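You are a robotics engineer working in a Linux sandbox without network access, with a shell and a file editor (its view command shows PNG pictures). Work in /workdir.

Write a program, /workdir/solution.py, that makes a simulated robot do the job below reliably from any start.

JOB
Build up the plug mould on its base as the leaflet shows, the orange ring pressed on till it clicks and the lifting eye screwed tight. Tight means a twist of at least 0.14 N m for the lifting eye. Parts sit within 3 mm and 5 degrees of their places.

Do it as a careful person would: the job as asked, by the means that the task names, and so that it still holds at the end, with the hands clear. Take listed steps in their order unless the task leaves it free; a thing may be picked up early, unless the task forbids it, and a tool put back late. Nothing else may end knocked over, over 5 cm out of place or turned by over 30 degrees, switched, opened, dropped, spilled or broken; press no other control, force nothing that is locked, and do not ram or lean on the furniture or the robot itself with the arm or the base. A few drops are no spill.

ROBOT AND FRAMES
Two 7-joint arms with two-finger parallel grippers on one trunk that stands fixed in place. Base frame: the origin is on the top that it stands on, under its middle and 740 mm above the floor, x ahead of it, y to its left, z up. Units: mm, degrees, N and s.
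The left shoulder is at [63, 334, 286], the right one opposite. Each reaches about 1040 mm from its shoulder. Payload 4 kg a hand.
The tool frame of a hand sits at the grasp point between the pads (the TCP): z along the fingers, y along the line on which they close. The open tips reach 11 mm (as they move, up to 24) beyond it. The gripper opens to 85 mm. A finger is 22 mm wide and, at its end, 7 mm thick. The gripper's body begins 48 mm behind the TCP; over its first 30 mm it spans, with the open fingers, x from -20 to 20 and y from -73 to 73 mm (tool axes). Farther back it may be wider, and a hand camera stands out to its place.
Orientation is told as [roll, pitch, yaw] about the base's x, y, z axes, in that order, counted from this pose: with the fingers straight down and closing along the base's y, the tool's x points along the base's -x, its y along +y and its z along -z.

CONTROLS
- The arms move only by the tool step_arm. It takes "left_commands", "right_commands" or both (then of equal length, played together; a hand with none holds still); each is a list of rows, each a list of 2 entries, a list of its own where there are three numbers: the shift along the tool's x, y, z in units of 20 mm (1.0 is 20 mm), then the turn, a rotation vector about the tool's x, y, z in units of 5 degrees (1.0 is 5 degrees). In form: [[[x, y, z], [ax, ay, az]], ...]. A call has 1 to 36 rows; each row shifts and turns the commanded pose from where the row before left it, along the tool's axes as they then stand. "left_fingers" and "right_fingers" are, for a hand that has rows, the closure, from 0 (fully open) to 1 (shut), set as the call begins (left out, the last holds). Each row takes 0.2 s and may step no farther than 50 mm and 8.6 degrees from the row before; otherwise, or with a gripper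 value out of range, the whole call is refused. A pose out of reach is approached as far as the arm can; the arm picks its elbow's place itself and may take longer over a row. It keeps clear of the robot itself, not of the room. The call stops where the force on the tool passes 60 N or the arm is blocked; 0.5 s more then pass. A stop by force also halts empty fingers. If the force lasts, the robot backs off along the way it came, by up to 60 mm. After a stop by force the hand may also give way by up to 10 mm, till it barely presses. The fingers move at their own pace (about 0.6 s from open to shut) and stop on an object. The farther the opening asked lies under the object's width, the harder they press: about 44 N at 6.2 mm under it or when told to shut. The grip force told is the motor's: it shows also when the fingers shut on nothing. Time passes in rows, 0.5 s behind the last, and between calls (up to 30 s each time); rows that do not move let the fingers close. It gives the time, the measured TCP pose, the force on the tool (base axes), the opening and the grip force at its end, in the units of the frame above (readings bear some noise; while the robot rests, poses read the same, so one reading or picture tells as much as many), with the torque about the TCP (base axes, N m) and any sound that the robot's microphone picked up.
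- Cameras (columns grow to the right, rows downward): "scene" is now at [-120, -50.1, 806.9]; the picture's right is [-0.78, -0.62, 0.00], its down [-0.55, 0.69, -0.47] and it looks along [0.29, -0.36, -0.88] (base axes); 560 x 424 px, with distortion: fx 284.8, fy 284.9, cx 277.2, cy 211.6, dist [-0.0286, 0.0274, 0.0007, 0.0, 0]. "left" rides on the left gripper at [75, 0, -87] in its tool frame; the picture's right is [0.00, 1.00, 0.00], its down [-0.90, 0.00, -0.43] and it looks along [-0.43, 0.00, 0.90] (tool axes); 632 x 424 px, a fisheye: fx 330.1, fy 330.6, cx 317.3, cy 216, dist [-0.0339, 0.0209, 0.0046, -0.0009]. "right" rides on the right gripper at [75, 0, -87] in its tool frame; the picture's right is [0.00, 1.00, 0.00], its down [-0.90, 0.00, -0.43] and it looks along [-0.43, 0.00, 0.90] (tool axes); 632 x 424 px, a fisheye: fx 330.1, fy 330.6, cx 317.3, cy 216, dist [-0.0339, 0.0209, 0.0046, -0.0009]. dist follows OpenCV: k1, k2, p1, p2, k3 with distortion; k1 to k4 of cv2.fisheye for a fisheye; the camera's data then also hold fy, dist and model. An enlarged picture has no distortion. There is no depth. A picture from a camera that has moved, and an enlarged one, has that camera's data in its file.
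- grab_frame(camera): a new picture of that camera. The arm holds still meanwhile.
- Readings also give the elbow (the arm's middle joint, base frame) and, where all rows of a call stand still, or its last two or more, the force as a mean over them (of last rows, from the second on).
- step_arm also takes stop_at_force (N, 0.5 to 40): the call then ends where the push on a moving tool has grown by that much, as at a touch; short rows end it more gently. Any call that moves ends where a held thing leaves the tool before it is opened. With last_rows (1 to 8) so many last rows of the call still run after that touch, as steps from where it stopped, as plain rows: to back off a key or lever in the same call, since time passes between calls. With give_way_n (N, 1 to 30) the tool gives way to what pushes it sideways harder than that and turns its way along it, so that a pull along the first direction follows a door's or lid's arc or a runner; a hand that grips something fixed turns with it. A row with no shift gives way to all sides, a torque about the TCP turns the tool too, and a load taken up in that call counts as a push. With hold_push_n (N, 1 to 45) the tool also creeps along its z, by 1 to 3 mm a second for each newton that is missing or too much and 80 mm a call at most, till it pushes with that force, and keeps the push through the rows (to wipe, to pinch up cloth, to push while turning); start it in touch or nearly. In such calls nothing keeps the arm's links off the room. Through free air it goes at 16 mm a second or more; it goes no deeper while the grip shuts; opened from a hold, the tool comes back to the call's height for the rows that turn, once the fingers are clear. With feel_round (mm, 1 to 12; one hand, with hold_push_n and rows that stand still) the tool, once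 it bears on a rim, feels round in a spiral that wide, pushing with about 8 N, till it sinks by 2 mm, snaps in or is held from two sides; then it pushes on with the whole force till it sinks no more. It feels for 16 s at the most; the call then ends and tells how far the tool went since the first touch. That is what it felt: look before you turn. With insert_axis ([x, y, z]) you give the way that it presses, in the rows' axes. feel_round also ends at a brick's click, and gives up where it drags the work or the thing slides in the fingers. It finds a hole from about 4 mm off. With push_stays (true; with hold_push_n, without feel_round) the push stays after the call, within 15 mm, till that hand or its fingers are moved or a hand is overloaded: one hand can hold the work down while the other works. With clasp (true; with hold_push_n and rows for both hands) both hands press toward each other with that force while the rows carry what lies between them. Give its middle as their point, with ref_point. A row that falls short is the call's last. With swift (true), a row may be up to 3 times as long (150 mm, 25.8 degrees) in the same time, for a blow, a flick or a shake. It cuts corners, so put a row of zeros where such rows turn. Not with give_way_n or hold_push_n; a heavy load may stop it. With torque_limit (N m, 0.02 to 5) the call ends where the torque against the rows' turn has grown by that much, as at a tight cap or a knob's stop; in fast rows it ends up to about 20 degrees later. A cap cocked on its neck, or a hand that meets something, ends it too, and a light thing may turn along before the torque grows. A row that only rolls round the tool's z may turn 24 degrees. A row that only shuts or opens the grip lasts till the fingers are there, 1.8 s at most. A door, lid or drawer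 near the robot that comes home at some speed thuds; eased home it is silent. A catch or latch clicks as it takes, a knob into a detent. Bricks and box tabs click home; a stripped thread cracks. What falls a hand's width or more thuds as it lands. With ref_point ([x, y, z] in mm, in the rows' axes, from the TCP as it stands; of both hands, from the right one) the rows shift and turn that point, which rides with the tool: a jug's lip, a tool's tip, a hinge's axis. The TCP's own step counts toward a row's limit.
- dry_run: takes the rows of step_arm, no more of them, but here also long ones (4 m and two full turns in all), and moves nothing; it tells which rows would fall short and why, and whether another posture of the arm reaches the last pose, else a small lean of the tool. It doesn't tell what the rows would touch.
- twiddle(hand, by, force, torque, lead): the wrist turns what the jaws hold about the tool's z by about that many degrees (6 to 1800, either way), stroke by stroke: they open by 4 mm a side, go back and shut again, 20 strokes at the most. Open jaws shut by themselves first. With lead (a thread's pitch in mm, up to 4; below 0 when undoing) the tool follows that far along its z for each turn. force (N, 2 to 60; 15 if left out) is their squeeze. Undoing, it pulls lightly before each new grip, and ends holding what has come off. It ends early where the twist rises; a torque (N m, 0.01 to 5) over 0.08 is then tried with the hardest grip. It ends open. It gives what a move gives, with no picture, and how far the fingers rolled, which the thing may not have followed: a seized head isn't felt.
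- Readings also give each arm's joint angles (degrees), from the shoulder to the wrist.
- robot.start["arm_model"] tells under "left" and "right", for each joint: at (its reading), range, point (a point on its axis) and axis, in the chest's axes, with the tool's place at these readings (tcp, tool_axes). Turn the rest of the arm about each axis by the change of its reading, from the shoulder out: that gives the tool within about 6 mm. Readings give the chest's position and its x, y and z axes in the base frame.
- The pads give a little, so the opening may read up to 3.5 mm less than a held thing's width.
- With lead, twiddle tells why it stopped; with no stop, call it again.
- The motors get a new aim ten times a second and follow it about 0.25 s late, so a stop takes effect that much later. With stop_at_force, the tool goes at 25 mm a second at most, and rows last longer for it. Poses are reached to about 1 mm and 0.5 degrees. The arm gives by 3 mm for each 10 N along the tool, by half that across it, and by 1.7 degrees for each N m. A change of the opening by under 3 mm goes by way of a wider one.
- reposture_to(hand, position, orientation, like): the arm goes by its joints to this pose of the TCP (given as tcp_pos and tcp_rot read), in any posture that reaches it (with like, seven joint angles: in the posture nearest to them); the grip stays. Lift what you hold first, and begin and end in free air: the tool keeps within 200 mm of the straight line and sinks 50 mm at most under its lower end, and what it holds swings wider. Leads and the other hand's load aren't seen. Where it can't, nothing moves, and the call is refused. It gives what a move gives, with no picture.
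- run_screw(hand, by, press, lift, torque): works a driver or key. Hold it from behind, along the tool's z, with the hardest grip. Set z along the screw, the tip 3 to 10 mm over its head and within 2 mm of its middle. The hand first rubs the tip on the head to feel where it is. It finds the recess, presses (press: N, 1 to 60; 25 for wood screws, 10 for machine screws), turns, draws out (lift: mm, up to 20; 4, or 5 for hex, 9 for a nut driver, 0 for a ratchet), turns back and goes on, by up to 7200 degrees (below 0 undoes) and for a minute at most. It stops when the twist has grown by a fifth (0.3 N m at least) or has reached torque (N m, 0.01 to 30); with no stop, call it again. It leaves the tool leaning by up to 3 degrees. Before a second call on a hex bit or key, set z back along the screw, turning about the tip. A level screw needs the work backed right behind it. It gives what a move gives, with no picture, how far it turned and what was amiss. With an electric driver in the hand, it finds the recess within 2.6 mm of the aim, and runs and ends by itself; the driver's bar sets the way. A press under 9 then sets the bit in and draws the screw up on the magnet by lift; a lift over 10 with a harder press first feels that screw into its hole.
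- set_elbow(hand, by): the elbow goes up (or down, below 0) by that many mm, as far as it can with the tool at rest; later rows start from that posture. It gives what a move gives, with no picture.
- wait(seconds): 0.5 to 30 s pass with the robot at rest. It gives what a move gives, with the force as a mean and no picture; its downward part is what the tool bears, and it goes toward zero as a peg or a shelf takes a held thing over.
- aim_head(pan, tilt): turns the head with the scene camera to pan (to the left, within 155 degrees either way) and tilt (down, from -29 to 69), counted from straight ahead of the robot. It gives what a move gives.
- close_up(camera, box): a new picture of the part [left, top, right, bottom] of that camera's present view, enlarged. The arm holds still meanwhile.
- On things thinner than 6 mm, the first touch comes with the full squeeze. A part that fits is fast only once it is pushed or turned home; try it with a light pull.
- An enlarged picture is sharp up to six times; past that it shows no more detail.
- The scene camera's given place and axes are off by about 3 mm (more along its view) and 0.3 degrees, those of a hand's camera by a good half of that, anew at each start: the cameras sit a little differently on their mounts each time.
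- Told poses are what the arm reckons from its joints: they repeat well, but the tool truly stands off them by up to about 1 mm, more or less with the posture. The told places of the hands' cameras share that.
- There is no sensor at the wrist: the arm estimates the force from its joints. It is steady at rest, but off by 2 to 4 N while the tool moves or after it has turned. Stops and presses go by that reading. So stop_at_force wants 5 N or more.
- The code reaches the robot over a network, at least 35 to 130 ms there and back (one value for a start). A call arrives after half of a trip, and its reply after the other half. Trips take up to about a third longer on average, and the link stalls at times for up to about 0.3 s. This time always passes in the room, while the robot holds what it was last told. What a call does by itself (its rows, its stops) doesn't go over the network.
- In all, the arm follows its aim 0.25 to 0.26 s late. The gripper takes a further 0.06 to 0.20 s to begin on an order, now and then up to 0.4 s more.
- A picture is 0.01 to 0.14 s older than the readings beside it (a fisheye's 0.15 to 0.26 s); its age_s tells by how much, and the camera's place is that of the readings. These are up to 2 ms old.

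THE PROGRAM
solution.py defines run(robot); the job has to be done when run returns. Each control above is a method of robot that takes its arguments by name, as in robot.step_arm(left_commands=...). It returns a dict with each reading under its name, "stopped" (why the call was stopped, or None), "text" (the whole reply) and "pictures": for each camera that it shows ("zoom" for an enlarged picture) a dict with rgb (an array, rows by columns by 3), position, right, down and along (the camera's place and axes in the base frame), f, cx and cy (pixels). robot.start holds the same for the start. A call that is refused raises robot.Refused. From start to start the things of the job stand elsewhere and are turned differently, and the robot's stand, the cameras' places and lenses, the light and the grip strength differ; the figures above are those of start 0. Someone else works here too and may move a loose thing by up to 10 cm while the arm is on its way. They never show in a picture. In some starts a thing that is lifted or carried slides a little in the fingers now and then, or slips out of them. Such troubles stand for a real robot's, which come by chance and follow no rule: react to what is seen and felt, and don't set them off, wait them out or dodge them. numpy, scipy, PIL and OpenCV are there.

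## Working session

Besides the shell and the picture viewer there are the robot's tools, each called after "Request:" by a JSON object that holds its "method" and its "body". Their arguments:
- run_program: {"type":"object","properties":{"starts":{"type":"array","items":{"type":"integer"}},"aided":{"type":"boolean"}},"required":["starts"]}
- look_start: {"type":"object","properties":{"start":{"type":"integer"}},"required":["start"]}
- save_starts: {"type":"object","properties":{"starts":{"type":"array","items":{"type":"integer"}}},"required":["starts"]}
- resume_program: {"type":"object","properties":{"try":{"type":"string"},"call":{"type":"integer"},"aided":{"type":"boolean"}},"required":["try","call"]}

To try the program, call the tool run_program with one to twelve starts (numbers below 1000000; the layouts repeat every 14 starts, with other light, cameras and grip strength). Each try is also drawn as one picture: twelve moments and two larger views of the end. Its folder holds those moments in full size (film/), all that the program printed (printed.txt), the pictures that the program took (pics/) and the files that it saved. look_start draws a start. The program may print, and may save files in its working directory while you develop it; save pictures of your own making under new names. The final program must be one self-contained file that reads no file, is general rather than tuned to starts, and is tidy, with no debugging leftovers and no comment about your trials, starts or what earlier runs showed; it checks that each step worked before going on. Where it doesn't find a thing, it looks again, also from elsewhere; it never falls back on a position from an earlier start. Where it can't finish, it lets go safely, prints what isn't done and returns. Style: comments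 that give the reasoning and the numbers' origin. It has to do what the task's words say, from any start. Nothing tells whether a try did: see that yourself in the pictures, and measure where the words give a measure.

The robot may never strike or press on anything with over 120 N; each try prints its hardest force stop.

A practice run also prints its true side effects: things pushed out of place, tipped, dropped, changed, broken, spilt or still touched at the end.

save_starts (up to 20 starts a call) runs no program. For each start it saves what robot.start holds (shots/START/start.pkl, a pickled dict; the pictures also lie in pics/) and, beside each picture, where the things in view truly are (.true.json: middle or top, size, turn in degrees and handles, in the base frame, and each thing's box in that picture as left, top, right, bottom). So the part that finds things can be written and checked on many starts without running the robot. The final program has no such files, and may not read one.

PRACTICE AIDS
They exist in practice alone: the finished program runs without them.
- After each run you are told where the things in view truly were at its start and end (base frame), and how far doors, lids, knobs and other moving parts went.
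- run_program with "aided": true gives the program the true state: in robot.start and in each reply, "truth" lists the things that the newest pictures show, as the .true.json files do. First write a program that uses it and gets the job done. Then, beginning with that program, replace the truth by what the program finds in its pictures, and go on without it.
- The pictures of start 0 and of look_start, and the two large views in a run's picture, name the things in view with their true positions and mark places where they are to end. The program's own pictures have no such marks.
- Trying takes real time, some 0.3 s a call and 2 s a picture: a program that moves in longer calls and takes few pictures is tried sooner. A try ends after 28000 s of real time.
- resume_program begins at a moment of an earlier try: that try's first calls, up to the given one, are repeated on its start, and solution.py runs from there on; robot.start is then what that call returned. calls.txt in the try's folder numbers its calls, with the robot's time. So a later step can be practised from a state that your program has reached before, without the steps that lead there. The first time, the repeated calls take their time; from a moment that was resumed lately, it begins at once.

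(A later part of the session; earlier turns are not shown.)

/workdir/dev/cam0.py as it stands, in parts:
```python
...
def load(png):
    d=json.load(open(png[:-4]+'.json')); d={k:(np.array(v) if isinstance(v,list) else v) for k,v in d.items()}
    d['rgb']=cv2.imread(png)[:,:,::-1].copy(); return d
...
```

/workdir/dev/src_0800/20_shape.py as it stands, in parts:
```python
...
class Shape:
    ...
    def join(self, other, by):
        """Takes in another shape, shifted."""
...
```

```bash
cd /workdir && cat > dev/x_spots.py <<'EOF'
import glob,re,collections,numpy as np
rows=collections.defaultdict(list)
for f in sorted(glob.glob('runs/02[6-9]_*/log.txt')):
    for l in open(f):
        m=re.match(r'#(\d+) spot (.*) <(\S+) (\S+) (\S+) yaw (\S+) tilt (\S+)> (\S+) \[(.*)\]',l)
        if m:
            s=max(map(float,m.group(9).split()))
            rows[m.group(2)].append((s,float(m.group(8)),float(m.group(5)),f.split('/')[1],m.group(1)))
for k,v in rows.items():
    v.sort()
    print(k,len(v),'scores',' '.join('%.2f'%x[0] for x in v if 0.3<x[0]<0.8), '| n>=0.8:',sum(x[0]>=0.8 for x in v))
    print('    accepted low:',[(x[0],x[1],x[2],x[3],x[4]) for x in v if 0.5<x[0]<0.7])
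EOF
python3 dev/x_spots.py; grep -h "crossed" runs/02[5-9]_*/log.txt | awk '{ for(i=1;i<=NF;i++) if ($i ~ />$/) {s=$(i+1); break}; if (s>0.45) print }' | cut -c1-150 | sort -u | head -70
```

```text
base 40 scores 0.67 0.71 0.71 0.71 0.72 0.73 0.74 0.74 0.74 0.74 0.75 0.75 0.75 0.75 0.75 0.75 0.75 0.76 0.76 0.76 0.76 0.77 0.77 0.77 0.77 0.77 0.77 0.77 0.78 0.78 0.78 0.78 0.79 0.79 | n>=0.8: 6
    accepted low: [(0.67, 0.58, 0.6, '029_start32', '5')]
core plate 61 scores 0.71 0.72 0.72 0.74 0.75 0.75 0.76 0.76 0.76 0.76 0.76 0.77 0.77 0.77 0.77 0.77 0.77 0.77 0.77 0.77 0.78 0.78 0.78 0.78 0.78 0.78 0.78 0.79 0.79 0.79 0.79 | n>=0.8: 9
    accepted low: []
cavity plate 40 scores 0.79 | n>=0.8: 39
    accepted low: []
ejector plate 40 scores 0.78 | n>=0.8: 39
    accepted low: []
locating ring 89 scores 0.31 0.31 0.31 0.31 0.31 0.31 0.32 0.32 0.32 0.32 0.33 0.34 0.34 0.35 0.35 0.35 0.36 0.36 0.36 0.36 0.37 0.37 0.37 0.37 0.57 0.61 0.62 0.65 | n>=0.8: 36
    accepted low: [(0.57, 0.52, -2.2, '028_start14', '10'), (0.61, 0.61, -2.2, '029_start26', '9'), (0.62, 0.5, -1.4, '027_start0', '9'), (0.65, 0.49, 2.7, '026_start0', '9')]
core insert 126 scores 0.32 0.33 0.33 0.34 0.34 0.34 0.36 0.36 0.37 0.38 0.39 0.40 0.40 0.40 0.41 0.41 0.41 0.42 0.42 0.42 0.43 0.43 0.43 0.44 0.44 0.44 0.44 0.44 0.44 0.44 0.44 0.45 0.46 0.46 0.47 0.48 0.49 0.49 0.49 0.49 0.50 0.50 0.51 0.51 0.51 0.52 | n>=0.8: 76
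    accepted low: [(0.51, 0.41, -2.4, '029_start34', '22'), (0.51, 0.41, -1.7, '026_start4', '13'), (0.51, 0.43, 0.3, '028_start23', '13'), (0.52, 0.43, -1.3, '027_start10', '12')]
spacer block 90 scores 0.40 0.50 | n>=0.8: 79
    accepted low: []
holder 47 scores 0.50 0.50 0.52 0.68 0.76 0.78 | n>=0.8: 38
    accepted low: [(0.52, 0.27, 0.1, '029_start28', '6'), (0.68, 0.63, 0.5, '028_start24', '312')]
#101 crossed spacer block <388.2 -72.7 -0.1 yaw 83.9 tilt 0.0> 0.90 TRUE [-0.21 0.71 0.14] tilt 0 (0)
#116 crossed spacer block <345.9 -141.3 0.2 yaw 97.9 tilt 0.0> 0.91 TRUE [-0.95 0.30 -0.24] tilt 0 (0)
#136 crossed spacer block <193.3 -830.2 60.7 yaw 93.1 tilt 86.1> 0.47 TRUE [180.79 616.31 -44.88] tilt 0 (86)
#143 crossed spacer block <300.1 -216.7 0.7 yaw 91.3 tilt 0.0> 0.91 TRUE [-0.13 0.73 -0.68] tilt 0 (0)
#159 crossed core plate <672.9 -485.9 0.4 yaw 110.2 tilt 0.0> 0.77 TRUE [0.06 -0.10 -0.36] tilt 0 (0)
#173 crossed spacer block <-72.1 -450.1 62.8 yaw -3.9 tilt 95.8> 0.54 TRUE [464.17 254.02 -44.10] tilt 0 (96)
#189 crossed core insert <354.1 -184.6 0.4 yaw -2.8 tilt 0.0> 0.84 TRUE [-0.13 0.60 -0.39] tilt 0 (0)
#190 crossed core insert <311.3 -158.8 0.4 yaw -1.5 tilt 0.0> 0.83 TRUE [-0.31 -0.17 -0.42] tilt 0 (0)
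#200 crossed spacer block <-56.9 -444.5 58.5 yaw 146.9 tilt 87.4> 0.47 TRUE [295.80 -21.91 -26.23] tilt 0 (87)
#204 crossed core insert <365.4 -255.5 13.5 yaw 52.2 tilt 107.9> 0.74 TRUE [0.03 0.43 -0.07] tilt 108 (108)
#211 crossed core insert <276.5 -277.2 0.9 yaw 3.7 tilt 0.0> 0.86 TRUE [-0.45 1.22 -0.87] tilt 0 (0)
#244 crossed cavity plate <160.3 -502.5 -0.1 yaw 121.9 tilt 0.0> 0.90 TRUE [0.74 0.50 0.12] tilt 0 (0)
#250 crossed cavity plate <67.8 -527.7 0.7 yaw 97.6 tilt 0.0> 0.91 TRUE [0.23 0.72 -0.66] tilt 0 (0)
#254 crossed spacer block <191.6 -824.4 77.2 yaw 90.9 tilt 85.5> 0.51 TRUE [13.49 356.18 -45.54] tilt 0 (86)
#272 crossed spacer block <193.2 -828.8 66.0 yaw 92.5 tilt 85.9> 0.48 TRUE [11.88 360.05 -34.25] tilt 0 (86)
#286 crossed locating ring <361.9 -242.4 0.9 yaw 0.6 tilt 0.0> 0.97 TRUE [0.09 -0.61 -0.35] tilt 0 (0)
#30 crossed ejector plate <415.0 -395.6 0.4 yaw 99.3 tilt 0.0> 0.90 TRUE [-0.02 0.55 0.10] tilt 0 (0)
#305 crossed locating ring <341.8 -272.9 0.5 yaw 0.8 tilt 0.0> 0.95 TRUE [0.18 -0.07 0.02] tilt 0 (0)
#339 crossed spacer block <-113.5 -321.3 28.8 yaw -167.6 tilt 96.6> 0.56 TRUE [339.17 -163.21 6.14] tilt 0 (97)
#344 crossed spacer block <-103.2 -172.3 21.2 yaw 25.0 tilt 87.4> 0.54 TRUE [446.84 58.43 -4.97] tilt 0 (87)
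#36 crossed ejector plate <345.1 -598.8 0.5 yaw 95.3 tilt 0.0> 0.89 TRUE [-0.13 -0.21 0.01] tilt 0 (0)
#365 crossed spacer block <76.7 13.2 58.4 yaw -90.2 tilt 93.4> 0.46 TRUE [282.23 -110.19 -40.39] tilt 0 (93)
#379 crossed spacer block <-88.6 -272.2 69.7 yaw 14.9 tilt 83.9> 0.52 TRUE [306.62 -179.41 -38.55] tilt 0 (84)
#388 crossed spacer block <-165.7 -327.3 97.2 yaw -169.5 tilt 96.5> 0.56 TRUE [390.96 -157.22 -62.22] tilt 0 (97)
#394 crossed spacer block <-154.7 -175.8 84.5 yaw 172.9 tilt 93.7> 0.55 TRUE [376.94 -275.19 -50.42] tilt 0 (94)
#423 crossed spacer block <-46.9 -92.6 88.4 yaw 126.5 tilt 84.4> 0.51 TRUE [405.79 -3.99 -73.06] tilt 0 (84)
#455 crossed spacer block <341.8 -96.8 -0.1 yaw 106.0 tilt 0.0> 0.92 TRUE [0.16 -0.15 0.12] tilt 0 (0)
#465 crossed spacer block <358.4 -0.5 -0.1 yaw 108.5 tilt 0.0> 0.88 TRUE [0.56 -0.45 0.08] tilt 0 (0)
#470 crossed spacer block <358.1 -1.1 0.1 yaw 108.5 tilt 0.0> 0.93 TRUE [0.86 0.09 -0.11] tilt 0 (0)
#475 crossed spacer block <358.2 -0.8 -0.2 yaw 108.5 tilt 0.1> 0.96 TRUE [0.76 -0.22 0.17] tilt 0 (0)
#480 crossed spacer block <358.2 -0.5 -0.1 yaw 108.4 tilt 0.1> 0.95 TRUE [0.73 -0.45 0.10] tilt 0 (0)
#556 crossed lifting eye <93.7 -32.3 4.6 yaw 113.5 tilt 0.0> 0.66 TRUE [0.29 -0.71 3.47] tilt 0 (0)
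#56 crossed ejector plate <356.2 -443.0 0.3 yaw 86.9 tilt 0.0> 0.90 TRUE [-0.22 0.04 0.24] tilt 0 (0)
#83 crossed return spring <23.8 -244.7 20.4 yaw 0.6 tilt 0.0> 0.84 TRUE [0.19 -0.27 -2.18] tilt 0 (0)
#90 crossed return spring <90.1 -182.1 22.3 yaw -2.1 tilt 0.1> 0.90 TRUE [0.89 -0.92 -4.07] tilt 0 (0)
```

```bash
cd /workdir && cat src/60_plan.py src/75_load.py
```

```text
# ---------------------------------------------------------------- planning

TILTS = (0, 8, 16, 23, 30, 37, 44)  # leans of the gripper about its closing line
APPROACH, RELEASE = 12, 8           # how much wider than the part the fingers open
SWEEP = 40                          # the same, to turn back past the eye's 33 mm ring
DROP = 8                            # from this height a part that has been righted may be let go


def grasps(kind):
    """Tool poses in a part's frame, with the width there and a cost. The pads stay flat on
    the part's sides, so the gripper can lean only about its closing line."""
    for (yaw, width, feet), sense in itertools.product(kind.grips, (0, 180) if kind.period == 360 else (0,)):
        for tilt, (rank, foot) in itertools.product(
                sorted({s * t for t in TILTS for s in BOTH}), enumerate(feet)):
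            side, axes = (1 if tilt >= 0 else -1), turn((0, tilt, 0)) @ DOWN
            # The pad's lowest corner is set so that the middle of the contact is on the axis.
            corner = np.array([side * 11 * (1 - abs(tilt) / 55), 0, foot])
            grasp = flat(0, 0, 0, yaw + sense) @ pose(corner - axes @ (-11 * side, 0, tip(width)), axes)
            # On its round rim the eye could roll out of the pads.
            yield grasp, width, 0.35 * rank + 3 * (kind.threaded and yaw > 0)


def rescues(kind):
    """The same for a part that has fallen over: from all round the closing line, with a
    point of the part's axis more or less deep inside the pads."""
    inside = ((0, 4), *((s * across, depth) for s in BOTH for across, depth in ((3, 9), (5.5, 5), (7.5, 3), (9, 4))))
    for (line, width, heights), sense, tilt in itertools.product(kind.waists, (0, 180), range(0, 360, 9)):
        axes = turn((0, 0, sense)) @ turn(line) @ turn((0, tilt, 0)) @ DOWN
        for height, (across, depth) in itertools.product(heights, inside):
            grasp = pose((0, 0, height), axes) @ pose((-across, 0, depth - tip(width)))
            yield grasp, width, 3 / min(11 - abs(across), depth) + 0.3 * (height != heights[0])


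def fingertips(tool, width):
    """The height of the fingers' lowest point."""
    return apply(tool, hand_points(round(width))[0])[:, 2].min()


def spins(period):
    """The turns about a part's axis that leave it as it is."""
    return np.array([flat(0, 0, 0, a) for a in range(0, 360, period or 15)])


def hand_cost(ground, tools, width, gap):
    """How awkward tool poses are for the hand, with the fingers anywhere between width and
    gap. It leans best with the camera on the upper side, where that is out of the way and
    sees more."""
    lean = np.degrees(np.arctan2(tools[:, 2, 0], -tools[:, 2, 2]))
    slope = np.degrees(np.abs(np.arcsin(np.clip(tools[:, 2, 1], -1, 1))))
    cost = (lean / 50) ** 2 * np.where(lean > 0, 1, 2.5) + (slope / 15) ** 2
    fair = (lean > -60) & (lean < 75) & (slope < 40)
    cost[~fair] = np.inf
    if fair.any():
        fingers, body = ground.room(tools[fair], gap)
        cost[fair] += squeeze(fingers - (tip(width) - tip(gap)) - 0.7, 1) + squeeze(body - 4, 12)
    return cost


def righting(kind, poses, ground, rest):
    """The best grasps with which a part can be both taken in one of its poses and set down
    in the pose rest."""
    bare, found = Ground([]), []
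    for grasp, width, cost in rescues(kind):
        cost += max(1.5 - fingertips(rest @ grasp, width), 0) / 4  # for letting it drop
        total = cost + hand_cost(bare, (raised(rest, DROP) @ grasp)[None], width, width + APPROACH)[0]
        if np.isfinite(total):
            total += hand_cost(ground, poses @ grasp, width, width + APPROACH).min()
        if np.isfinite(total):
            found.append((total, (grasp, width, cost)))
    return [option for _, option in sorted(found, key=lambda f: f[0])[:80]]


def column_cost(arm, ground, tools):
    """Cost of going straight down to tool poses, with the best place of the elbow."""
    costs = [arm.strain(tools + pose((0, 0, height)) - np.eye(4), ground)[0] for height in (0, 48)]
    return np.maximum(*costs).min(0)


def hold_costs(arms, options, places, extra, ground):
    """The cost for each arm, grasp and place of the part, with the fingers opened by extra."""
    tools = np.array([places @ grasp for grasp, _, _ in options])
    costs = np.array([[hand_cost(ground, row, width, width + extra)
                       for row, (_, width, _) in zip(tools, options)]] * len(arms))
    for arm, cost in zip(arms, costs):
        free = np.isfinite(cost)
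        if free.any():
            cost[free] += column_cost(arm, ground, tools[free])
    return costs


# A part is taken at part.T @ spin @ grasp and goes to place, in the frame of host. Without
# a host, the place is on the bench.
Plan = collections.namedtuple("Plan", "cost part arm width grasp spin host place")


def load_balls(shape, hold):
    """Balls over a held part, in the tool frame: the robot does not know of it."""
    corners = shape.corners(np.eye(4))
    low, high = corners.min(0), corners.max(0)
    radius = norm(high[1:] - low[1:]) / 2
    ends = [(x, 0, (low[2] + high[2]) / 2) for x in (0.7 * low[0], 0.7 * high[0])]
    return [np.append(centre, radius) for centre in apply(hold, ends)]


def carry_paths(arm, start, end, shape, hold, ground):
    """Ways to carry a part 25 mm over all else, turning it only about the upright where it
    can; best first. They turn it either way round, early or late, and bow more or less
    away from the shoulder."""
    change = end[:3, :3] @ start[:3, :3].T
    swing = np.degrees(np.arctan2(change[1, 0] - change[0, 1], change[0, 0] + change[1, 1]))
    outward = unit(((start[:3, 3] + end[:3, 3]) / 2 - arm.linkage.shoulder) * (1, 1, 0))
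    points = np.vstack([envelope(shape, hold), *(p[::3] for p in hand_points(round(arm.gap)))])
    shares, found = np.linspace(0, 1, 25), []
    for angle, bow, (early, late) in itertools.product(
            (swing, swing - 360 * np.sign(swing)), (0, 50, 100, 160, -50), ((0, 1), (0, 0.6), (0.4, 1))):
        unturned = pose(end[:3, 3], turn((0, 0, -angle)) @ end[:3, :3])
        path = np.array([between(start, unturned, share) for share in shares])
        path[:, :3, :3] = about(2, np.interp(shares, (early, late), (0, angle))) @ path[:, :3, :3]
        path[:, :3, 3] += np.outer(bow * np.sin(np.pi * shares), outward)
        lift = np.maximum(25 - ground.above(ground.limbs, path, points), 0)
        path[:, 2, 3] += [lift[max(i - 2, 0):i + 3].max() for i in range(len(path))]
        cost, joints = arm.strain(path, ground, load_balls(shape, hold))
        cost = np.minimum(cost, 6)  # the robot is asked about a path in any case
        cost[np.abs(np.diff(joints, axis=1)).max((1, 2)) > 50] = np.inf  # a joint would flip
        cost = (cost.max(1) + cost.mean(1)).min() + abs(bow) / 200 + abs(angle) / 360 + (early - late) / 2
        if np.isfinite(cost):
            found.append((cost, path))
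    return [path for _, path in sorted(found, key=lambda f: f[0])]


def vantages(arms, ground, spot, distance, unlike=()):
    """Poses high over the bench from which a hand's camera looks at spot, best first. They
    see it from other sides than the cameras in unlike did."""
    cameras, costs = [], []
    for slant, bearing, roll in itertools.product((0, 10, 20, 30, 40), range(0, 360, 30), range(0, 360, 30)):
        if slant or not bearing:
            axes = turn((0, 0, bearing)) @ turn((0, slant, 0)) @ turn((0, 0, roll)) @ DOWN
            # The fingers fill the picture's lower part, so the spot goes above its middle.
            camera = pose(spot, axes @ turn((-8, 0, 0)))
            least = ((camera @ inverse(CAMERA))[2, 3] - ALOFT) / axes[2, 2]
            cameras.append(shifted(camera, -max(distance, least) * axes[:, 2]))
            costs.append((slant / 25) ** 2)
    cameras = np.array(cameras)
    tools = cameras @ inverse(CAMERA)
    costs += squeeze(ground.room(tools, OPEN)[1] - 40, 30)
    for arm in arms:  # the shoulders hang over the bench and must not hide the spot
        post = arm.linkage.shoulder - np.array([(0, 0, drop) for drop in (0, 60, 120)])
        costs += squeeze(segment_distance(post[:, None], cameras[:, :3, 3], spot).min(0) - 60, 70)
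    for camera in unlike:
        costs += squeeze(norm(cameras[:, :3, 2] - unit(spot - camera[:3, 3])) - 0.3, 0.3)
    found = []
    for arm in arms:
        cost, joints = arm.strain(tools, ground)
        cost = cost + costs + np.abs(joints - arm.joints).max(2) / 300
        for elbow, n in zip(*np.unravel_index(np.argsort(cost, axis=None)[:4], cost.shape)):
            if np.isfinite(cost[elbow, n]):
                found.append((cost[elbow, n], arm, tools[n], joints[elbow, n]))
    return [entry[1:] for entry in sorted(found, key=lambda entry: entry[0])]


# ---------------------------------------------------------------- a part in the fingers

def doubted(change, usual, doubt):
    """The part of a measured change that is put down to an error of the size doubt. Changes
    are of the usual size as a rule, but one that is far beyond both is believed."""
    spread = usual ** 2 + max(change ** 2 - 4 * (usual ** 2 + doubt ** 2), 0)
    return change * doubt ** 2 / (spread + doubt ** 2)


def withdrawn(tool, height):
    """The tool higher up, by a way that runs along the pads."""
    way = (0, 0, 1) - tool[2, 1] * tool[:3, 1]
    return shifted(tool, height * way / way[2])


def hover(tool, width, top):
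    """The tool raised so that the fingertips are 22 mm over a height."""
    return withdrawn(tool, max(top + 22 - fingertips(tool, width), 0))


class Load:
    """A part that an arm holds. hold is its pose in the tool frame."""

    def __init__(self, arm, part, width, hold):
        self.arm, self.part, self.width, self.hold = arm, part, width, hold
        self.source = self.T[:3, 3]  # where it was last seen in the fingers
        self.failures = 0            # how often it could not be set down

    @property
    def T(self):
        return self.arm.tool @ self.hold

    @property
    def lost(self):
        return self.arm.gap < self.width - 4.5  # the pads give by up to 3.5 mm

    def tool_for(self, T):
        return T @ inverse(self.hold)

    def seen(self, hiders=()):
        """The part's pose as the camera shows it, or as it was if the picture is not clear;
        and the camera's place. Between flat pads it can only slide along them and swing
        about the closing line."""
        if self.lost:
            raise Trouble(f"the {self.part.name} has slipped out of the fingers")
        arm, was, kind, shape = self.arm, self.T, self.part.kind, self.part.shape.lifted()
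        self.source = was[:3, 3]
        pads = arm.tool @ pose((0, 0, tip(self.width) - 6))
        # Right beside the pads, their edges would be taken for the part's.
        hiders = [*hiders, (finger_shape(arm.gap - 2.5), arm.tool)]

        def merit(T):
            """A small slide is likelier than a large one."""
            return -0.03 * min(norm(shape.corners(T) - shape.corners(was)).max(), 5)

        # The wider the search, the better a chance match can be.
        for slide, swing, step, clear in ((4, 9, 1, 0.55), (14, 24, 1.6, 0.72)):
            swing = 0.5 if kind.threaded else swing  # the eye's ring looks the same at any swing
            view = prepared(arm.look(around(shape, was, 4 + slide)), kind, was[:3, 3])
            T, score = seek(view, shape, was, (slide, 0, slide, 0, swing, 0),
                            (step, 1, step, 1, 1.5 * step, 1),
                            (slide / 2, 0.25, slide / 2, 0.25, swing / 2, 0.25), pads, hiders, 5, merit)
            show("held " + self.part.name, view, [(shape, T)], was)  # DEBUG
            note("held", self.part.name, (inverse(self.arm.tool) @ T - self.hold)[:3, 3], turn_of(inverse(self.arm.tool) @ T @ inverse(self.hold))[1], score, self.arm.gap, true_off(self.part, was))  # DEBUG
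            if score > clear:
                return T, view.camera[:3, 3]
        return was, view.camera[:3, 3]

    def measure(self):
        """Finds how the part sits in the fingers now. One picture tells the distance and the
        tilt of a small part only by its size, so these count only as far as they stand out
        from the doubt about that size."""
        T, eye = self.seen()
        tool, kind = self.arm.tool, self.part.kind
        middle = apply(T, kind.middle)
        sight = middle - eye
        depth = (middle - apply(self.T, kind.middle)) @ unit(sight)
        tilt = turn_of(inverse(tool) @ T @ inverse(self.hold))[1]
        T = moved(T, (0, 0, 0, 0, -doubted(tilt, 1.0, np.degrees(2 * kind.rough / kind.size.max())), 0),
                  pose(middle, tool[:3, :3]))
        T = shifted(T, -unit(sight) * doubted(depth, 0.7, norm(sight) * kind.rough / kind.size[:2].max()))
        self.hold = inverse(tool) @ T

    def slid(self, hiders):
        """How far the part has slid in the fingers, across the camera's line of sight."""
        T, eye = self.seen(hiders)
        middle = apply(T, self.part.kind.middle)
        return norm(np.cross(middle - apply(self.T, self.part.kind.middle), unit(middle - eye)))

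    def shortfall(self, goal, floor):
        """How far over goal the part has to be let go, for the fingertips to stay above a height."""
        return max(floor - fingertips(self.tool_for(goal), self.width), 0)

    def carry(self, end, ground):
        """To a tool pose: on a low path with the part upright, or else high and by the joints."""
        arm = self.arm
        arm.move(raised(arm.tool, 25), stride=8)
        for path in carry_paths(arm, arm.tool, end, self.part.shape, self.hold, ground)[:10]:
            if arm.reaches(*path[::2], end):
                arm.move(raised(arm.tool, max(path[0, 2, 3] - arm.tool[2, 3], 0)), *path[1:], end)
                return
        note("carry by joints")  # DEBUG
        arm.rise()
        aloft = arm.aloft(end)
        cost, joints = arm.strain(np.array([aloft, end]), ground)
        arm.swing(aloft, joints[cost.sum(1).argmin(), 0])
        arm.move(raised(end, 30), end)

    def outlook(self, host, place, ground):
        """A pose near the part's place from which the camera sees the host past the part."""
        arm, shape = self.arm, self.part.shape
        over = raised(self.tool_for(host.T @ place), self.part.kind.entry + 20)
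        points = np.vstack([envelope(shape, self.hold), *hand_points(round(self.width))])
        best = (-np.inf, over)
        for along, across in itertools.product((0, -35, 35), (0, -35, 35, -70, 70)):
            aside = along * unit(over[:3, 0] * (1, 1, 0)) + across * over[:3, 1]
            way = np.array([shifted(over, share * aside) for share in np.linspace(0, 1, 6)])
            tool = raised(way[-1], max(0, 20 - ground.above(ground.body, way[1:], points).min()))
            _, edges, _, _, weights = arm.view(arm.lens, tool, [(shape, self.hold)]).edges(host.shape, host.T)
            upper = edges[:, 2] > place[2, 3] - 15  # the edges that belong to the part's seat
            merit = (3 * np.log(min(weights[upper].sum(), 260) + 1) - norm(aside) / 70
                     - arm.strain(tool[None], ground, load_balls(shape, self.hold))[0].min())
            if merit > best[0]:
                best = merit, tool
        return best[1]

    def lower(self, goal, beyond=1.5):
        """Lowers the part toward goal till it touches; tells how far it stays above that. A
        push of some 20 N makes parts slide in the fingers, and the reading is off by up to 4."""
        arm, tool, left = self.arm, self.tool_for(goal), np.inf
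        for _ in range(6):
            touched = arm.feel(raised(tool, -beyond), force=11, stride=2)
            before, left = left, arm.tool[2, 3] - tool[2, 3]
            note("down", bool(touched), arm.tool[:3, 3] - tool[:3, 3], turn_of(arm.tool @ inverse(tool)), arm.read("contact_force"))  # DEBUG
            if not touched or left < 1.5 or left > before - 1.5:
                break
            # After a stop the hand has given way to the side, so it goes on from there.
            tool = shifted(tool, (arm.tool[:3, 3] - tool[:3, 3]) * (1, 1, 0))
        return left

    def feel_round(self):
        """Lets the robot search for the guide on whose rim the part has come down."""
        self.arm.play([STILL] * 3, feel_round=4, hold_push_n=9, insert_axis=(-self.arm.tool[2, :3]).tolist())

    def release(self):
        """Opens and rises straight up, past the part."""
        arm, top = self.arm, self.part.shape.corners(self.T)[:, 2].max()
        arm.grip(self.width + RELEASE)
        arm.move(hover(arm.tool, self.width, top), stride=12)
        arm.grip(OPEN)
```

```bash
cd /workdir && cat src/25_parts.py
```

```text
# ---------------------------------------------------------------- the kit
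# Sizes were measured in pictures taken from several sides. Each part's frame lies in the
# middle of its underside, x along its length and y toward the back of the mould. The
# outlines of the plates are half a mm under their true size, for their edges are broken.


def base_shape():
    shape = Shape().block(179, 83, 0, 16, y=-0.3, weight=0.7)
    for s in BOTH:
        for x, y, top in ((66, -16, 61.2), (66, 16, 26), (38, 13, 49.3)):
            shape.rod(s * x, y, 16, top, 3.95, 1.5)
        shape.box((s * 84, -12, 0), (s * 118, 12, 25)).post(s * 102, 0, 25, 30, 6)  # a clamp
    return shape


SOCKETS = ((-60, -30), (0, -30), (60, -30))  # the holder's wide holes
HOLDER_TOP = 18


def holder_shape():
    shape = Shape(3.0).block(169.6, 103.6, 0, HOLDER_TOP)
    for x, y in SOCKETS:
        shape.hole(x, y, HOLDER_TOP, 7.4, 0)
    return shape.post(-60, 30, 0, 28, 3.5).post(0, 30, 0, 28, 3.5)  # the springs' pegs


def ejector_shape():
    shape = Shape().block(99.6, 51.6, 0, 12)
    for s in BOTH:
        shape.hole(s * 38, 13, 12, 4.3, 1, 0).rod(s * 22, 0, 12, 63, 2.45, 1.1)
    return shape


def spring_shape():
    """Where the coils start is not known, so only the outline round them all is modelled."""
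    shape = Shape(1.0).hoop(flat(0, 0, 20.1), 5.9, 2.6).hoop(flat(0, 0, 1.9), 5.9, 2.6)
    shape.post(0, 0, 1.9, 20.1, 7).post(0, 0, 0.4, 21.6, 6)
    return shape.tube([(0, 0, z) for z in np.arange(3.0, 20)], (0, 0, 1), 7.1, 0.7)


def spacer_shape():
    shape = Shape(1.5).block(23.5, 57.5, 0, 34)
    for s in BOTH:
        shape.hole(0, s * 16, 34, 4.25, 1).hole(0, s * 16, 0, 4.25, 1, up=-1)
    return shape


def core_shape():
    shape = Shape().block(155.5, 57.5, 0, 18)
    for s in BOTH:
        shape.hole(s * 66, 14, 18, 6.2, 1, 5).hole(s * 66, -16, 18, 4.23, 1, 0)
        shape.hole(s * 22, 0, 18, 12.3, 1, 8).circle(s * 22, 0, 8, 4, 0.5, (s * 22, 0, 18, 13.3))
        shape.hole(s * 66, -16, 0, 4.23, 1, up=-1).hole(s * 22, 0, 0, 3.6, 1, up=-1)
    return shape


def insert_shape():
    shape = Shape(1.0).rod(0, 0, 0, 10, 11.95, 1, 1).rod(0, 0, 10, 22, 7.95, 1)
    return shape.hole(0, 0, 22, 3, 0.4).hole(0, 0, 0, 3, 0.4, up=-1)


def pillar_shape():
    return Shape(1.0).rod(0, 0, 0, 34, 6, 1.5, 1.5)


def cavity_shape():
    shape = Shape().block(155.5, 57.5, 0, 22).hole(0, 0, 22, 6.28, 0.9).hole(46, 0, 22, 4.17, 0.9)
    for s in BOTH:
        shape.hole(s * 66, 14, 22, 6.38, 1, 0).hole(s * 66, 14, 0, 6.38, 1, up=-1)
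        shape.hole(s * 22, 0, 0, 9, 1, up=-1)
    return shape.hole(0, 0, 0, 6.28, 0.9, up=-1)


def bush_shape():
    shape = Shape(1.0).rod(0, 0, 22, 34, 11, 1.2).rod(0, 0, 0, 22, 6, 0, 1.5)
    return shape.hole(0, 0, 34, 2.1, 0)


def ring_shape():
    shape = Shape(1.5).rod(0, 0, 0, 11, 20.95, 0.8, 0.8)
    return shape.hole(0, 0, 11, 11.4, 1.2, 1).hole(0, 0, 0, 11.4, 1.2, up=-1)


def eye_shape():
    shape = Shape(1.0).rod(0, 0, 0, 11, 4, 0, 1).rod(0, 0, 11, 18.5, 9.5, 2)
    return shape.hoop(pose((0, 0, 33.5), turn((90, 0, 0))), 12.5, 8)


SIDE, OVER = (0, 90, 0), (0, 180, 0)
ACROSS, ALONG, ENDS = (0, 0, 0), (0, 0, 90), (90, 0, 0)  # turn the y axis onto y, x and z


class Kind:
    """What is known of one kind of thing.

    period: the turn about its z axis after which it looks the same (0 if it is round).
    grips: the yaw of the closing line from the y axis, the width there, and the heights
        that the fingertips may reach down to, best first.
    entry: how far above its place a part first touches what guides it.
    rough: how far the shape may be off the true edges.
    falls: the turns from upright in which it can come to rest.
    waists: where it can be gripped after a fall: the closing line, the width there, and
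        the heights at which that line may cross the part's axis, best first.
    stands: whether it is safe on the bench; if not, it waits in the holder.
    reversible: whether it is the same upside down.
    """

    def __init__(self, shape, period, hue=None, grips=(), entry=0.0, falls=(), waists=(), rough=0.1,
                 stands=True, reversible=False, threaded=False):
        self.shape, self.period, self.hue, self.grips, self.entry = shape, period, hue, grips, entry
        self.falls, self.waists, self.rough = falls, waists, rough
        self.stands, self.reversible, self.threaded = stands, reversible, threaded
        self.size = np.ptp(shape.corners(np.eye(4)), axis=0)
        self.height = shape.corners(np.eye(4))[:, 2].max()
        self.middle = np.array([0, 0, self.height / 2])

    def alike(self, A, B):
        """Whether two turns about the upright leave it looking the same."""
        return not self.period or abs(wrap(yaw_of(A) - yaw_of(B), self.period)) < 1

    def rested(self, fall):
        """Its pose after a turn, on the bench and with its middle over the origin."""
        T = pose(rot=turn(fall)) @ pose(-self.middle)
        return raised(T, -self.shape.corners(T)[:, 2].min())

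    def turned(self, T, axes):
        """A pose with other axes, but with the middle where T has it."""
        return pose(apply(T, self.middle), axes) @ pose(-self.middle)

    def squared(self, T):
        """The nearest pose that is upright or upside down."""
        return self.turned(T, turn(np.degrees(np.cross(T[:3, 2], (0, 0, np.sign(T[2, 2]))))) @ T[:3, :3])

    def plainest(self, T):
        """Of the poses that look like T, the one that is most nearly upright and has its y axis level."""
        axes = T[:3, :3] @ turn(OVER) if self.reversible and T[2, 2] < 0 else T[:3, :3]
        if not self.period and abs(T[2, 2]) < 0.999:
            level = unit(np.cross((0, 0, 1), axes[:, 2]))
            axes = np.column_stack([np.cross(level, axes[:, 2]), level, axes[:, 2]])
        return self.turned(T, axes)


KINDS = {
    "base": Kind(base_shape(), 360),
    "holder": Kind(holder_shape(), 360),
    "ejector plate": Kind(ejector_shape(), 360, "red", [(0, 52, (2, 3.5))], 33.5,
                          [(115, 0, 0), (-115, 0, 0)], [(ACROSS, 52, (6, 9)), (ALONG, 49, (50, 58))]),
    "return spring": Kind(spring_shape(), 0, "green", [(0, 15, (5, 8, 11))], 21.5,
                          [SIDE], [(ACROSS, 15, (11, 5, 17)), (ENDS, 22, (11,))], rough=1.0, reversible=True),
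    "spacer block": Kind(spacer_shape(), 180, None, [(0, 58, (10, 15, 20)), (90, 24, (10, 15, 20))], 45,
                         [SIDE, (90, 0, 0)], [(ACROSS, 58, (17, 6, 28)), (ALONG, 24, (17, 6, 28))],
                         reversible=True),
    "core plate": Kind(core_shape(), 360, None, [(0, 58, (2.5, 5))], 29,
                       [SIDE, OVER], [(ACROSS, 58, (9, 4, 14))]),
    "core insert": Kind(insert_shape(), 0, "yellow", [(0, 16, (12.5, 14))], 21,
                        [(0, 108, 0), OVER], [(ACROSS, 24, (5, 3, 7)), (ENDS, 22, (11,))]),
    "guide pillar": Kind(pillar_shape(), 0, None, [(0, 12, (16.5, 19, 22))], 13,
                         [SIDE], [(ACROSS, 12, (17, 6, 28)), (ENDS, 34, (17,))], stands=False, reversible=True),
    "cavity plate": Kind(cavity_shape(), 360, "blue", [(0, 58, (3, 6))], 22,
                         [SIDE, OVER], [(ACROSS, 58, (11, 4, 18))]),
    "sprue bush": Kind(bush_shape(), 0, None, [(0, 22, (23.5, 25))], 22,
                       [(0, 76, 0), OVER], [(ACROSS, 22, (27.5, 25, 30)), (ENDS, 34, (17,))], stands=False),
    "locating ring": Kind(ring_shape(), 0, "yellow", [(0, 42, (2, 3.5))], 12,
                          [SIDE], [(ACROSS, 42, (5.5, 3, 8))], reversible=True),
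    "lifting eye": Kind(eye_shape(), 180, None, [(0, 8, (24, 28)), (90, 33, (24, 28))], 11,
                        [(101, 0, 0)], [(ALONG, 33, (33.5,))], rough=0.7, stands=False, threaded=True),
}

# The leaflet's order, with each part's place in the frame of the base.
LEAFLET = [("ejector plate", (0, 0, 16)),
           ("return spring", (-38, 13, 28)), ("return spring", (38, 13, 28)),
           ("spacer block", (-66, 0, 16)), ("spacer block", (66, 0, 16)),
           ("core plate", (0, 0, 50)),
           ("core insert", (-22, 0, 58)), ("core insert", (22, 0, 58)),
           ("guide pillar", (-66, 14, 55)), ("guide pillar", (66, 14, 55)),
           ("cavity plate", (0, 0, 68)), ("sprue bush", (0, 0, 68)),
           ("locating ring", (0, 0, 90)), ("lifting eye", (46, 0, 79))]

# Where the small parts stand in the holder, in its frame.
RACK = [("return spring", (-60, 30, 18)), ("return spring", (0, 30, 18)),
        ("lifting eye", (60, 30, 7)), ("guide pillar", (-60, -30, 4)),
        ("guide pillar", (0, -30, 4)), ("sprue bush", (60, -30, 4))]


FRONT = -220  # the bench's front edge, in the frame of the base


def surroundings():
    """Room that the arms keep out of, in the frame of the base: the leaflets that lean at
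    the back of the bench, the wall, and the neighbours' things beyond the yellow tapes."""
    shape = Shape()
    for z in range(0, 270, 30):
        shape.box((-1500, 274 + 0.43 * z, 0), (1500, 1500, z + 30))
    shape.box((-1500, 470, 0), (1500, 1500, 2000))
    return shape.box((-900, FRONT, 0), (-385, 272, 140)).box((400, FRONT, 0), (900, 272, 45))
```

```bash
cd /workdir && ls shots | tr '\n' ' '; python3 - <<'EOF'
import json,glob,numpy as np,collections
out=collections.defaultdict(list)
for d in sorted(glob.glob('shots/*')):
    things={}
    for f in glob.glob(d+'/**/*.true.json',recursive=True):
        j=json.load(open(f)); j=j.get('things',j) if isinstance(j,dict) else j
        for t in j: things[(t['name'],tuple(t.get('centre',t.get('top',[0]))))]=t
    base=[t for (n,_),t in things.items() if 'base' in n or n=='mould base']
    if not base:
        names=sorted({n for n,_ in things}); 
        if d.endswith('/0'): print(names)
        continue
    b=base[0]
    if d.endswith('/0'): print(b)
    a=np.radians(b['turn'] if 'turn' in b else b['yaw']); R=np.array([[np.cos(a),np.sin(a)],[-np.sin(a),np.cos(a)]])
    for (n,c),t in things.items():
        out[n].append((tuple(np.round(R@(np.array(c[:2])-b['centre'][:2]))),c[2],t.get('size'),round(t.get('turn',t.get('yaw',0))-np.degrees(a))))
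for n,v in out.items():
    p=np.array([x[0] for x in v]); print(n,len(v),p.min(0),p.max(0),v[0][1:])
EOF
```

```text
0 1 10 11 12 13 2 3 4 5 6 7 8 9 ['brown kit box left front ear', 'cavity plate', 'core insert', 'core plate', 'ejector plate', 'guide pillar', 'lifting eye', 'locating ring', 'return spring', 'spacer block', 'spare coil', 'sprue bush']
```

View /workdir/runs/029_start29/film.png

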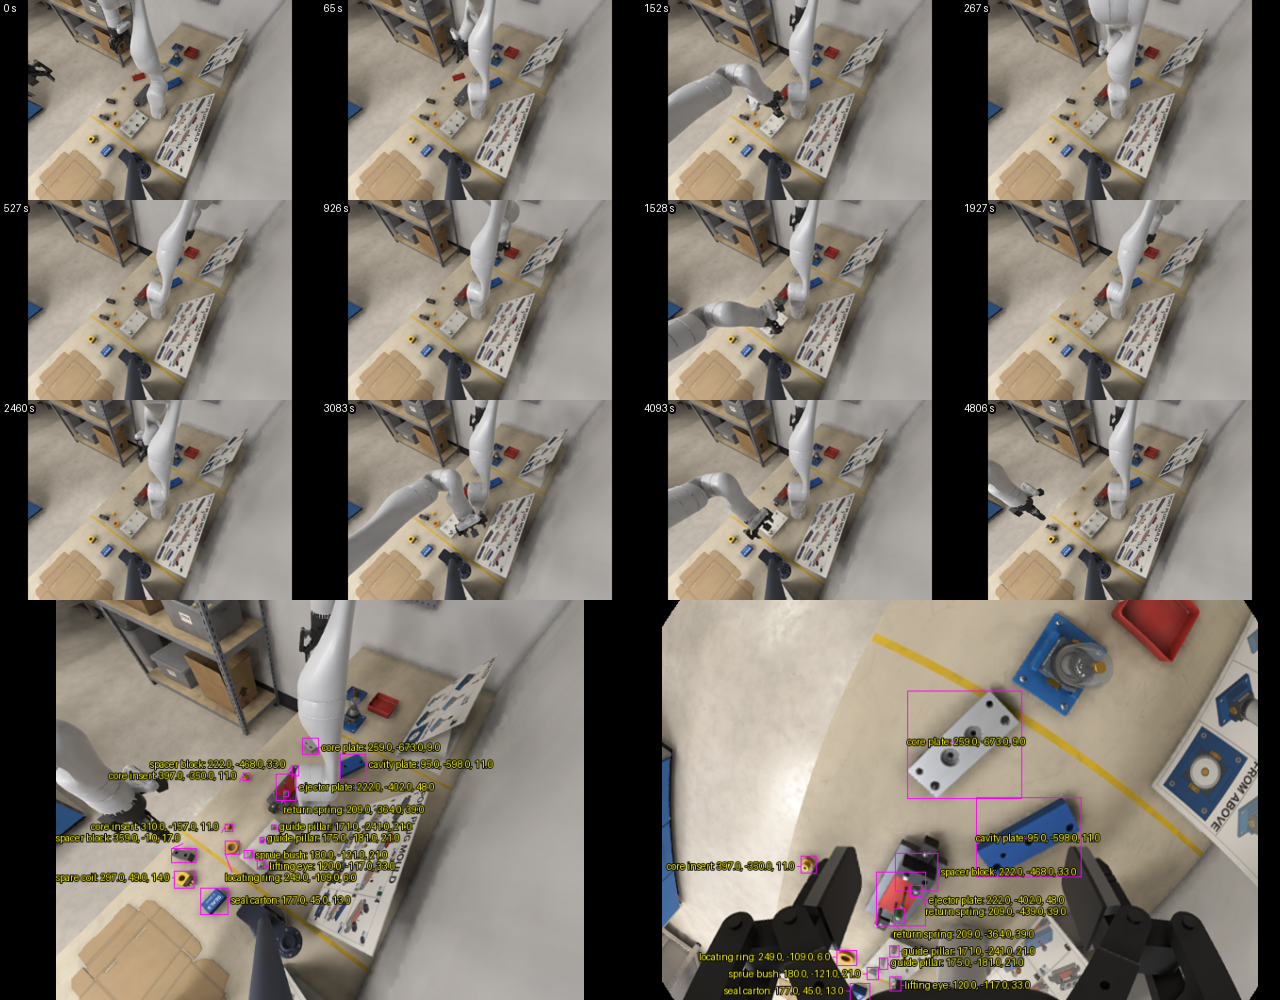

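```bash
cd /workdir && python3 - <<'EOF'
import json,glob,numpy as np,collections
B={**{k:(222,-402,90) for k in (0,1,2,4,7,11,12)},3:(272,-352,90),5:(272,-352,90),10:(272,-252,90),8:(222,-302,90),13:(222,-302,90),6:(512,-339,135),9:(512,-339,135)}
out=collections.defaultdict(list)
for k,(x,y,a) in B.items():
    things={}
    for f in glob.glob(f'shots/{k}/**/*.true.json',recursive=True):
        j=json.load(open(f)); j=j.get('things',j) if isinstance(j,dict) else j
        for t in j: things[(t['name'],tuple(t.get('centre',t.get('top',[0]))))]=t
    r=np.radians(a); R=np.array([[np.cos(r),np.sin(r)],[-np.sin(r),np.cos(r)]])
    for (n,c),t in things.items():
        out[n].append((tuple(np.round(R@(np.array(c[:2])-(x,y)))),c[2],t.get('size'),{kk:v for kk,v in t.items() if kk in('turn','yaw')},a))
for n,v in out.items():
    p=np.array([x[0] for x in v]); print(n,len(v),p.min(0),p.max(0),v[0][1:])
EOF
ls runs/029_start29/*.jpg | tail -12
```

```text
ejector plate 14 [-271. -168.] [-106.  -93.] (32.0, [100.0, 52.0, 63.0], {'yaw': 55.0}, 90)
core plate 14 [-282.  -60.] [-212.   38.] (9.0, [156.0, 58.0, 18.0], {'yaw': 102.0}, 90)
cavity plate 14 [-247.   90.] [-101.  194.] (11.0, [156.0, 58.0, 22.0], {'yaw': 111.0}, 90)
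return spring 28 [50. 90.] [269. 209.] (29.0, [15.0, 15.0, 22.0], {'yaw': 99.0}, 90)
spacer block 28 [  60. -169.] [305. -61.] (17.0, [24.0, 58.0, 34.0], {'yaw': 97.0}, 90)
core insert 28 [  52. -175.] [254.  54.] (11.0, [24.0, 24.0, 22.0], {'yaw': 118.0}, 90)
guide pillar 28 [57. 30.] [268. 151.] (21.0, [12.0, 12.0, 34.0], {'yaw': 99.0}, 90)
sprue bush 14 [175.  29.] [328. 141.] (21.0, [22.0, 22.0, 34.0], {'yaw': 99.0}, 90)
locating ring 14 [ 222. -168.] [350.  93.] (6.0, [42.0, 42.0, 11.0], {'yaw': -97.0}, 90)
lifting eye 14 [166.  89.] [329. 200.] (33.0, [35.0, 19.0, 51.0], {'yaw': 99.0}, 90)
spare coil 9 [451. -75.] [451. -75.] (14.0, [36.0, 44.0, 28.0], {'yaw': 98.0}, 90)
brown kit box left front ear 4 [ 569. -107.] [ 569. -107.] (2.0, None, {}, 90)
filter bowl 7 [-438.   20.] [-438.   20.] (88.0, [55.0, 55.0, 88.0], {'yaw': 90.0}, 90)
baffle nut 4 [-438.   20.] [-438.   20.] (87.0, [32.0, 32.0, 18.0], {'yaw': 90.0}, 90)
leaflet 2 [ -8. 373.] [ 25. 380.] (133.0, [420.0, 193.0, 265.0], {'yaw': 137.0}, 135)
pin holder 1 [115. 139.] [115. 139.] (14.0, [170.0, 104.0, 28.0], {'yaw': 149.0}, 135)
runs/029_start29/v0462_area_spacer_block.jpg
runs/029_start29/v0463_first_spacer_block.jpg
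runs/029_start29/v0465_second_spacer_block.jpg
runs/029_start29/v0467_area_spacer_block.jpg
runs/029_start29/v0468_first_spacer_block.jpg
runs/029_start29/v0470_second_spacer_block.jpg
runs/029_start29/v0472_area_spacer_block.jpg
runs/029_start29/v0473_first_spacer_block.jpg
runs/029_start29/v0475_second_spacer_block.jpg
runs/029_start29/v0477_area_spacer_block.jpg
runs/029_start29/v0478_first_spacer_block.jpg
runs/029_start29/v0480_second_spacer_block.jpg
```

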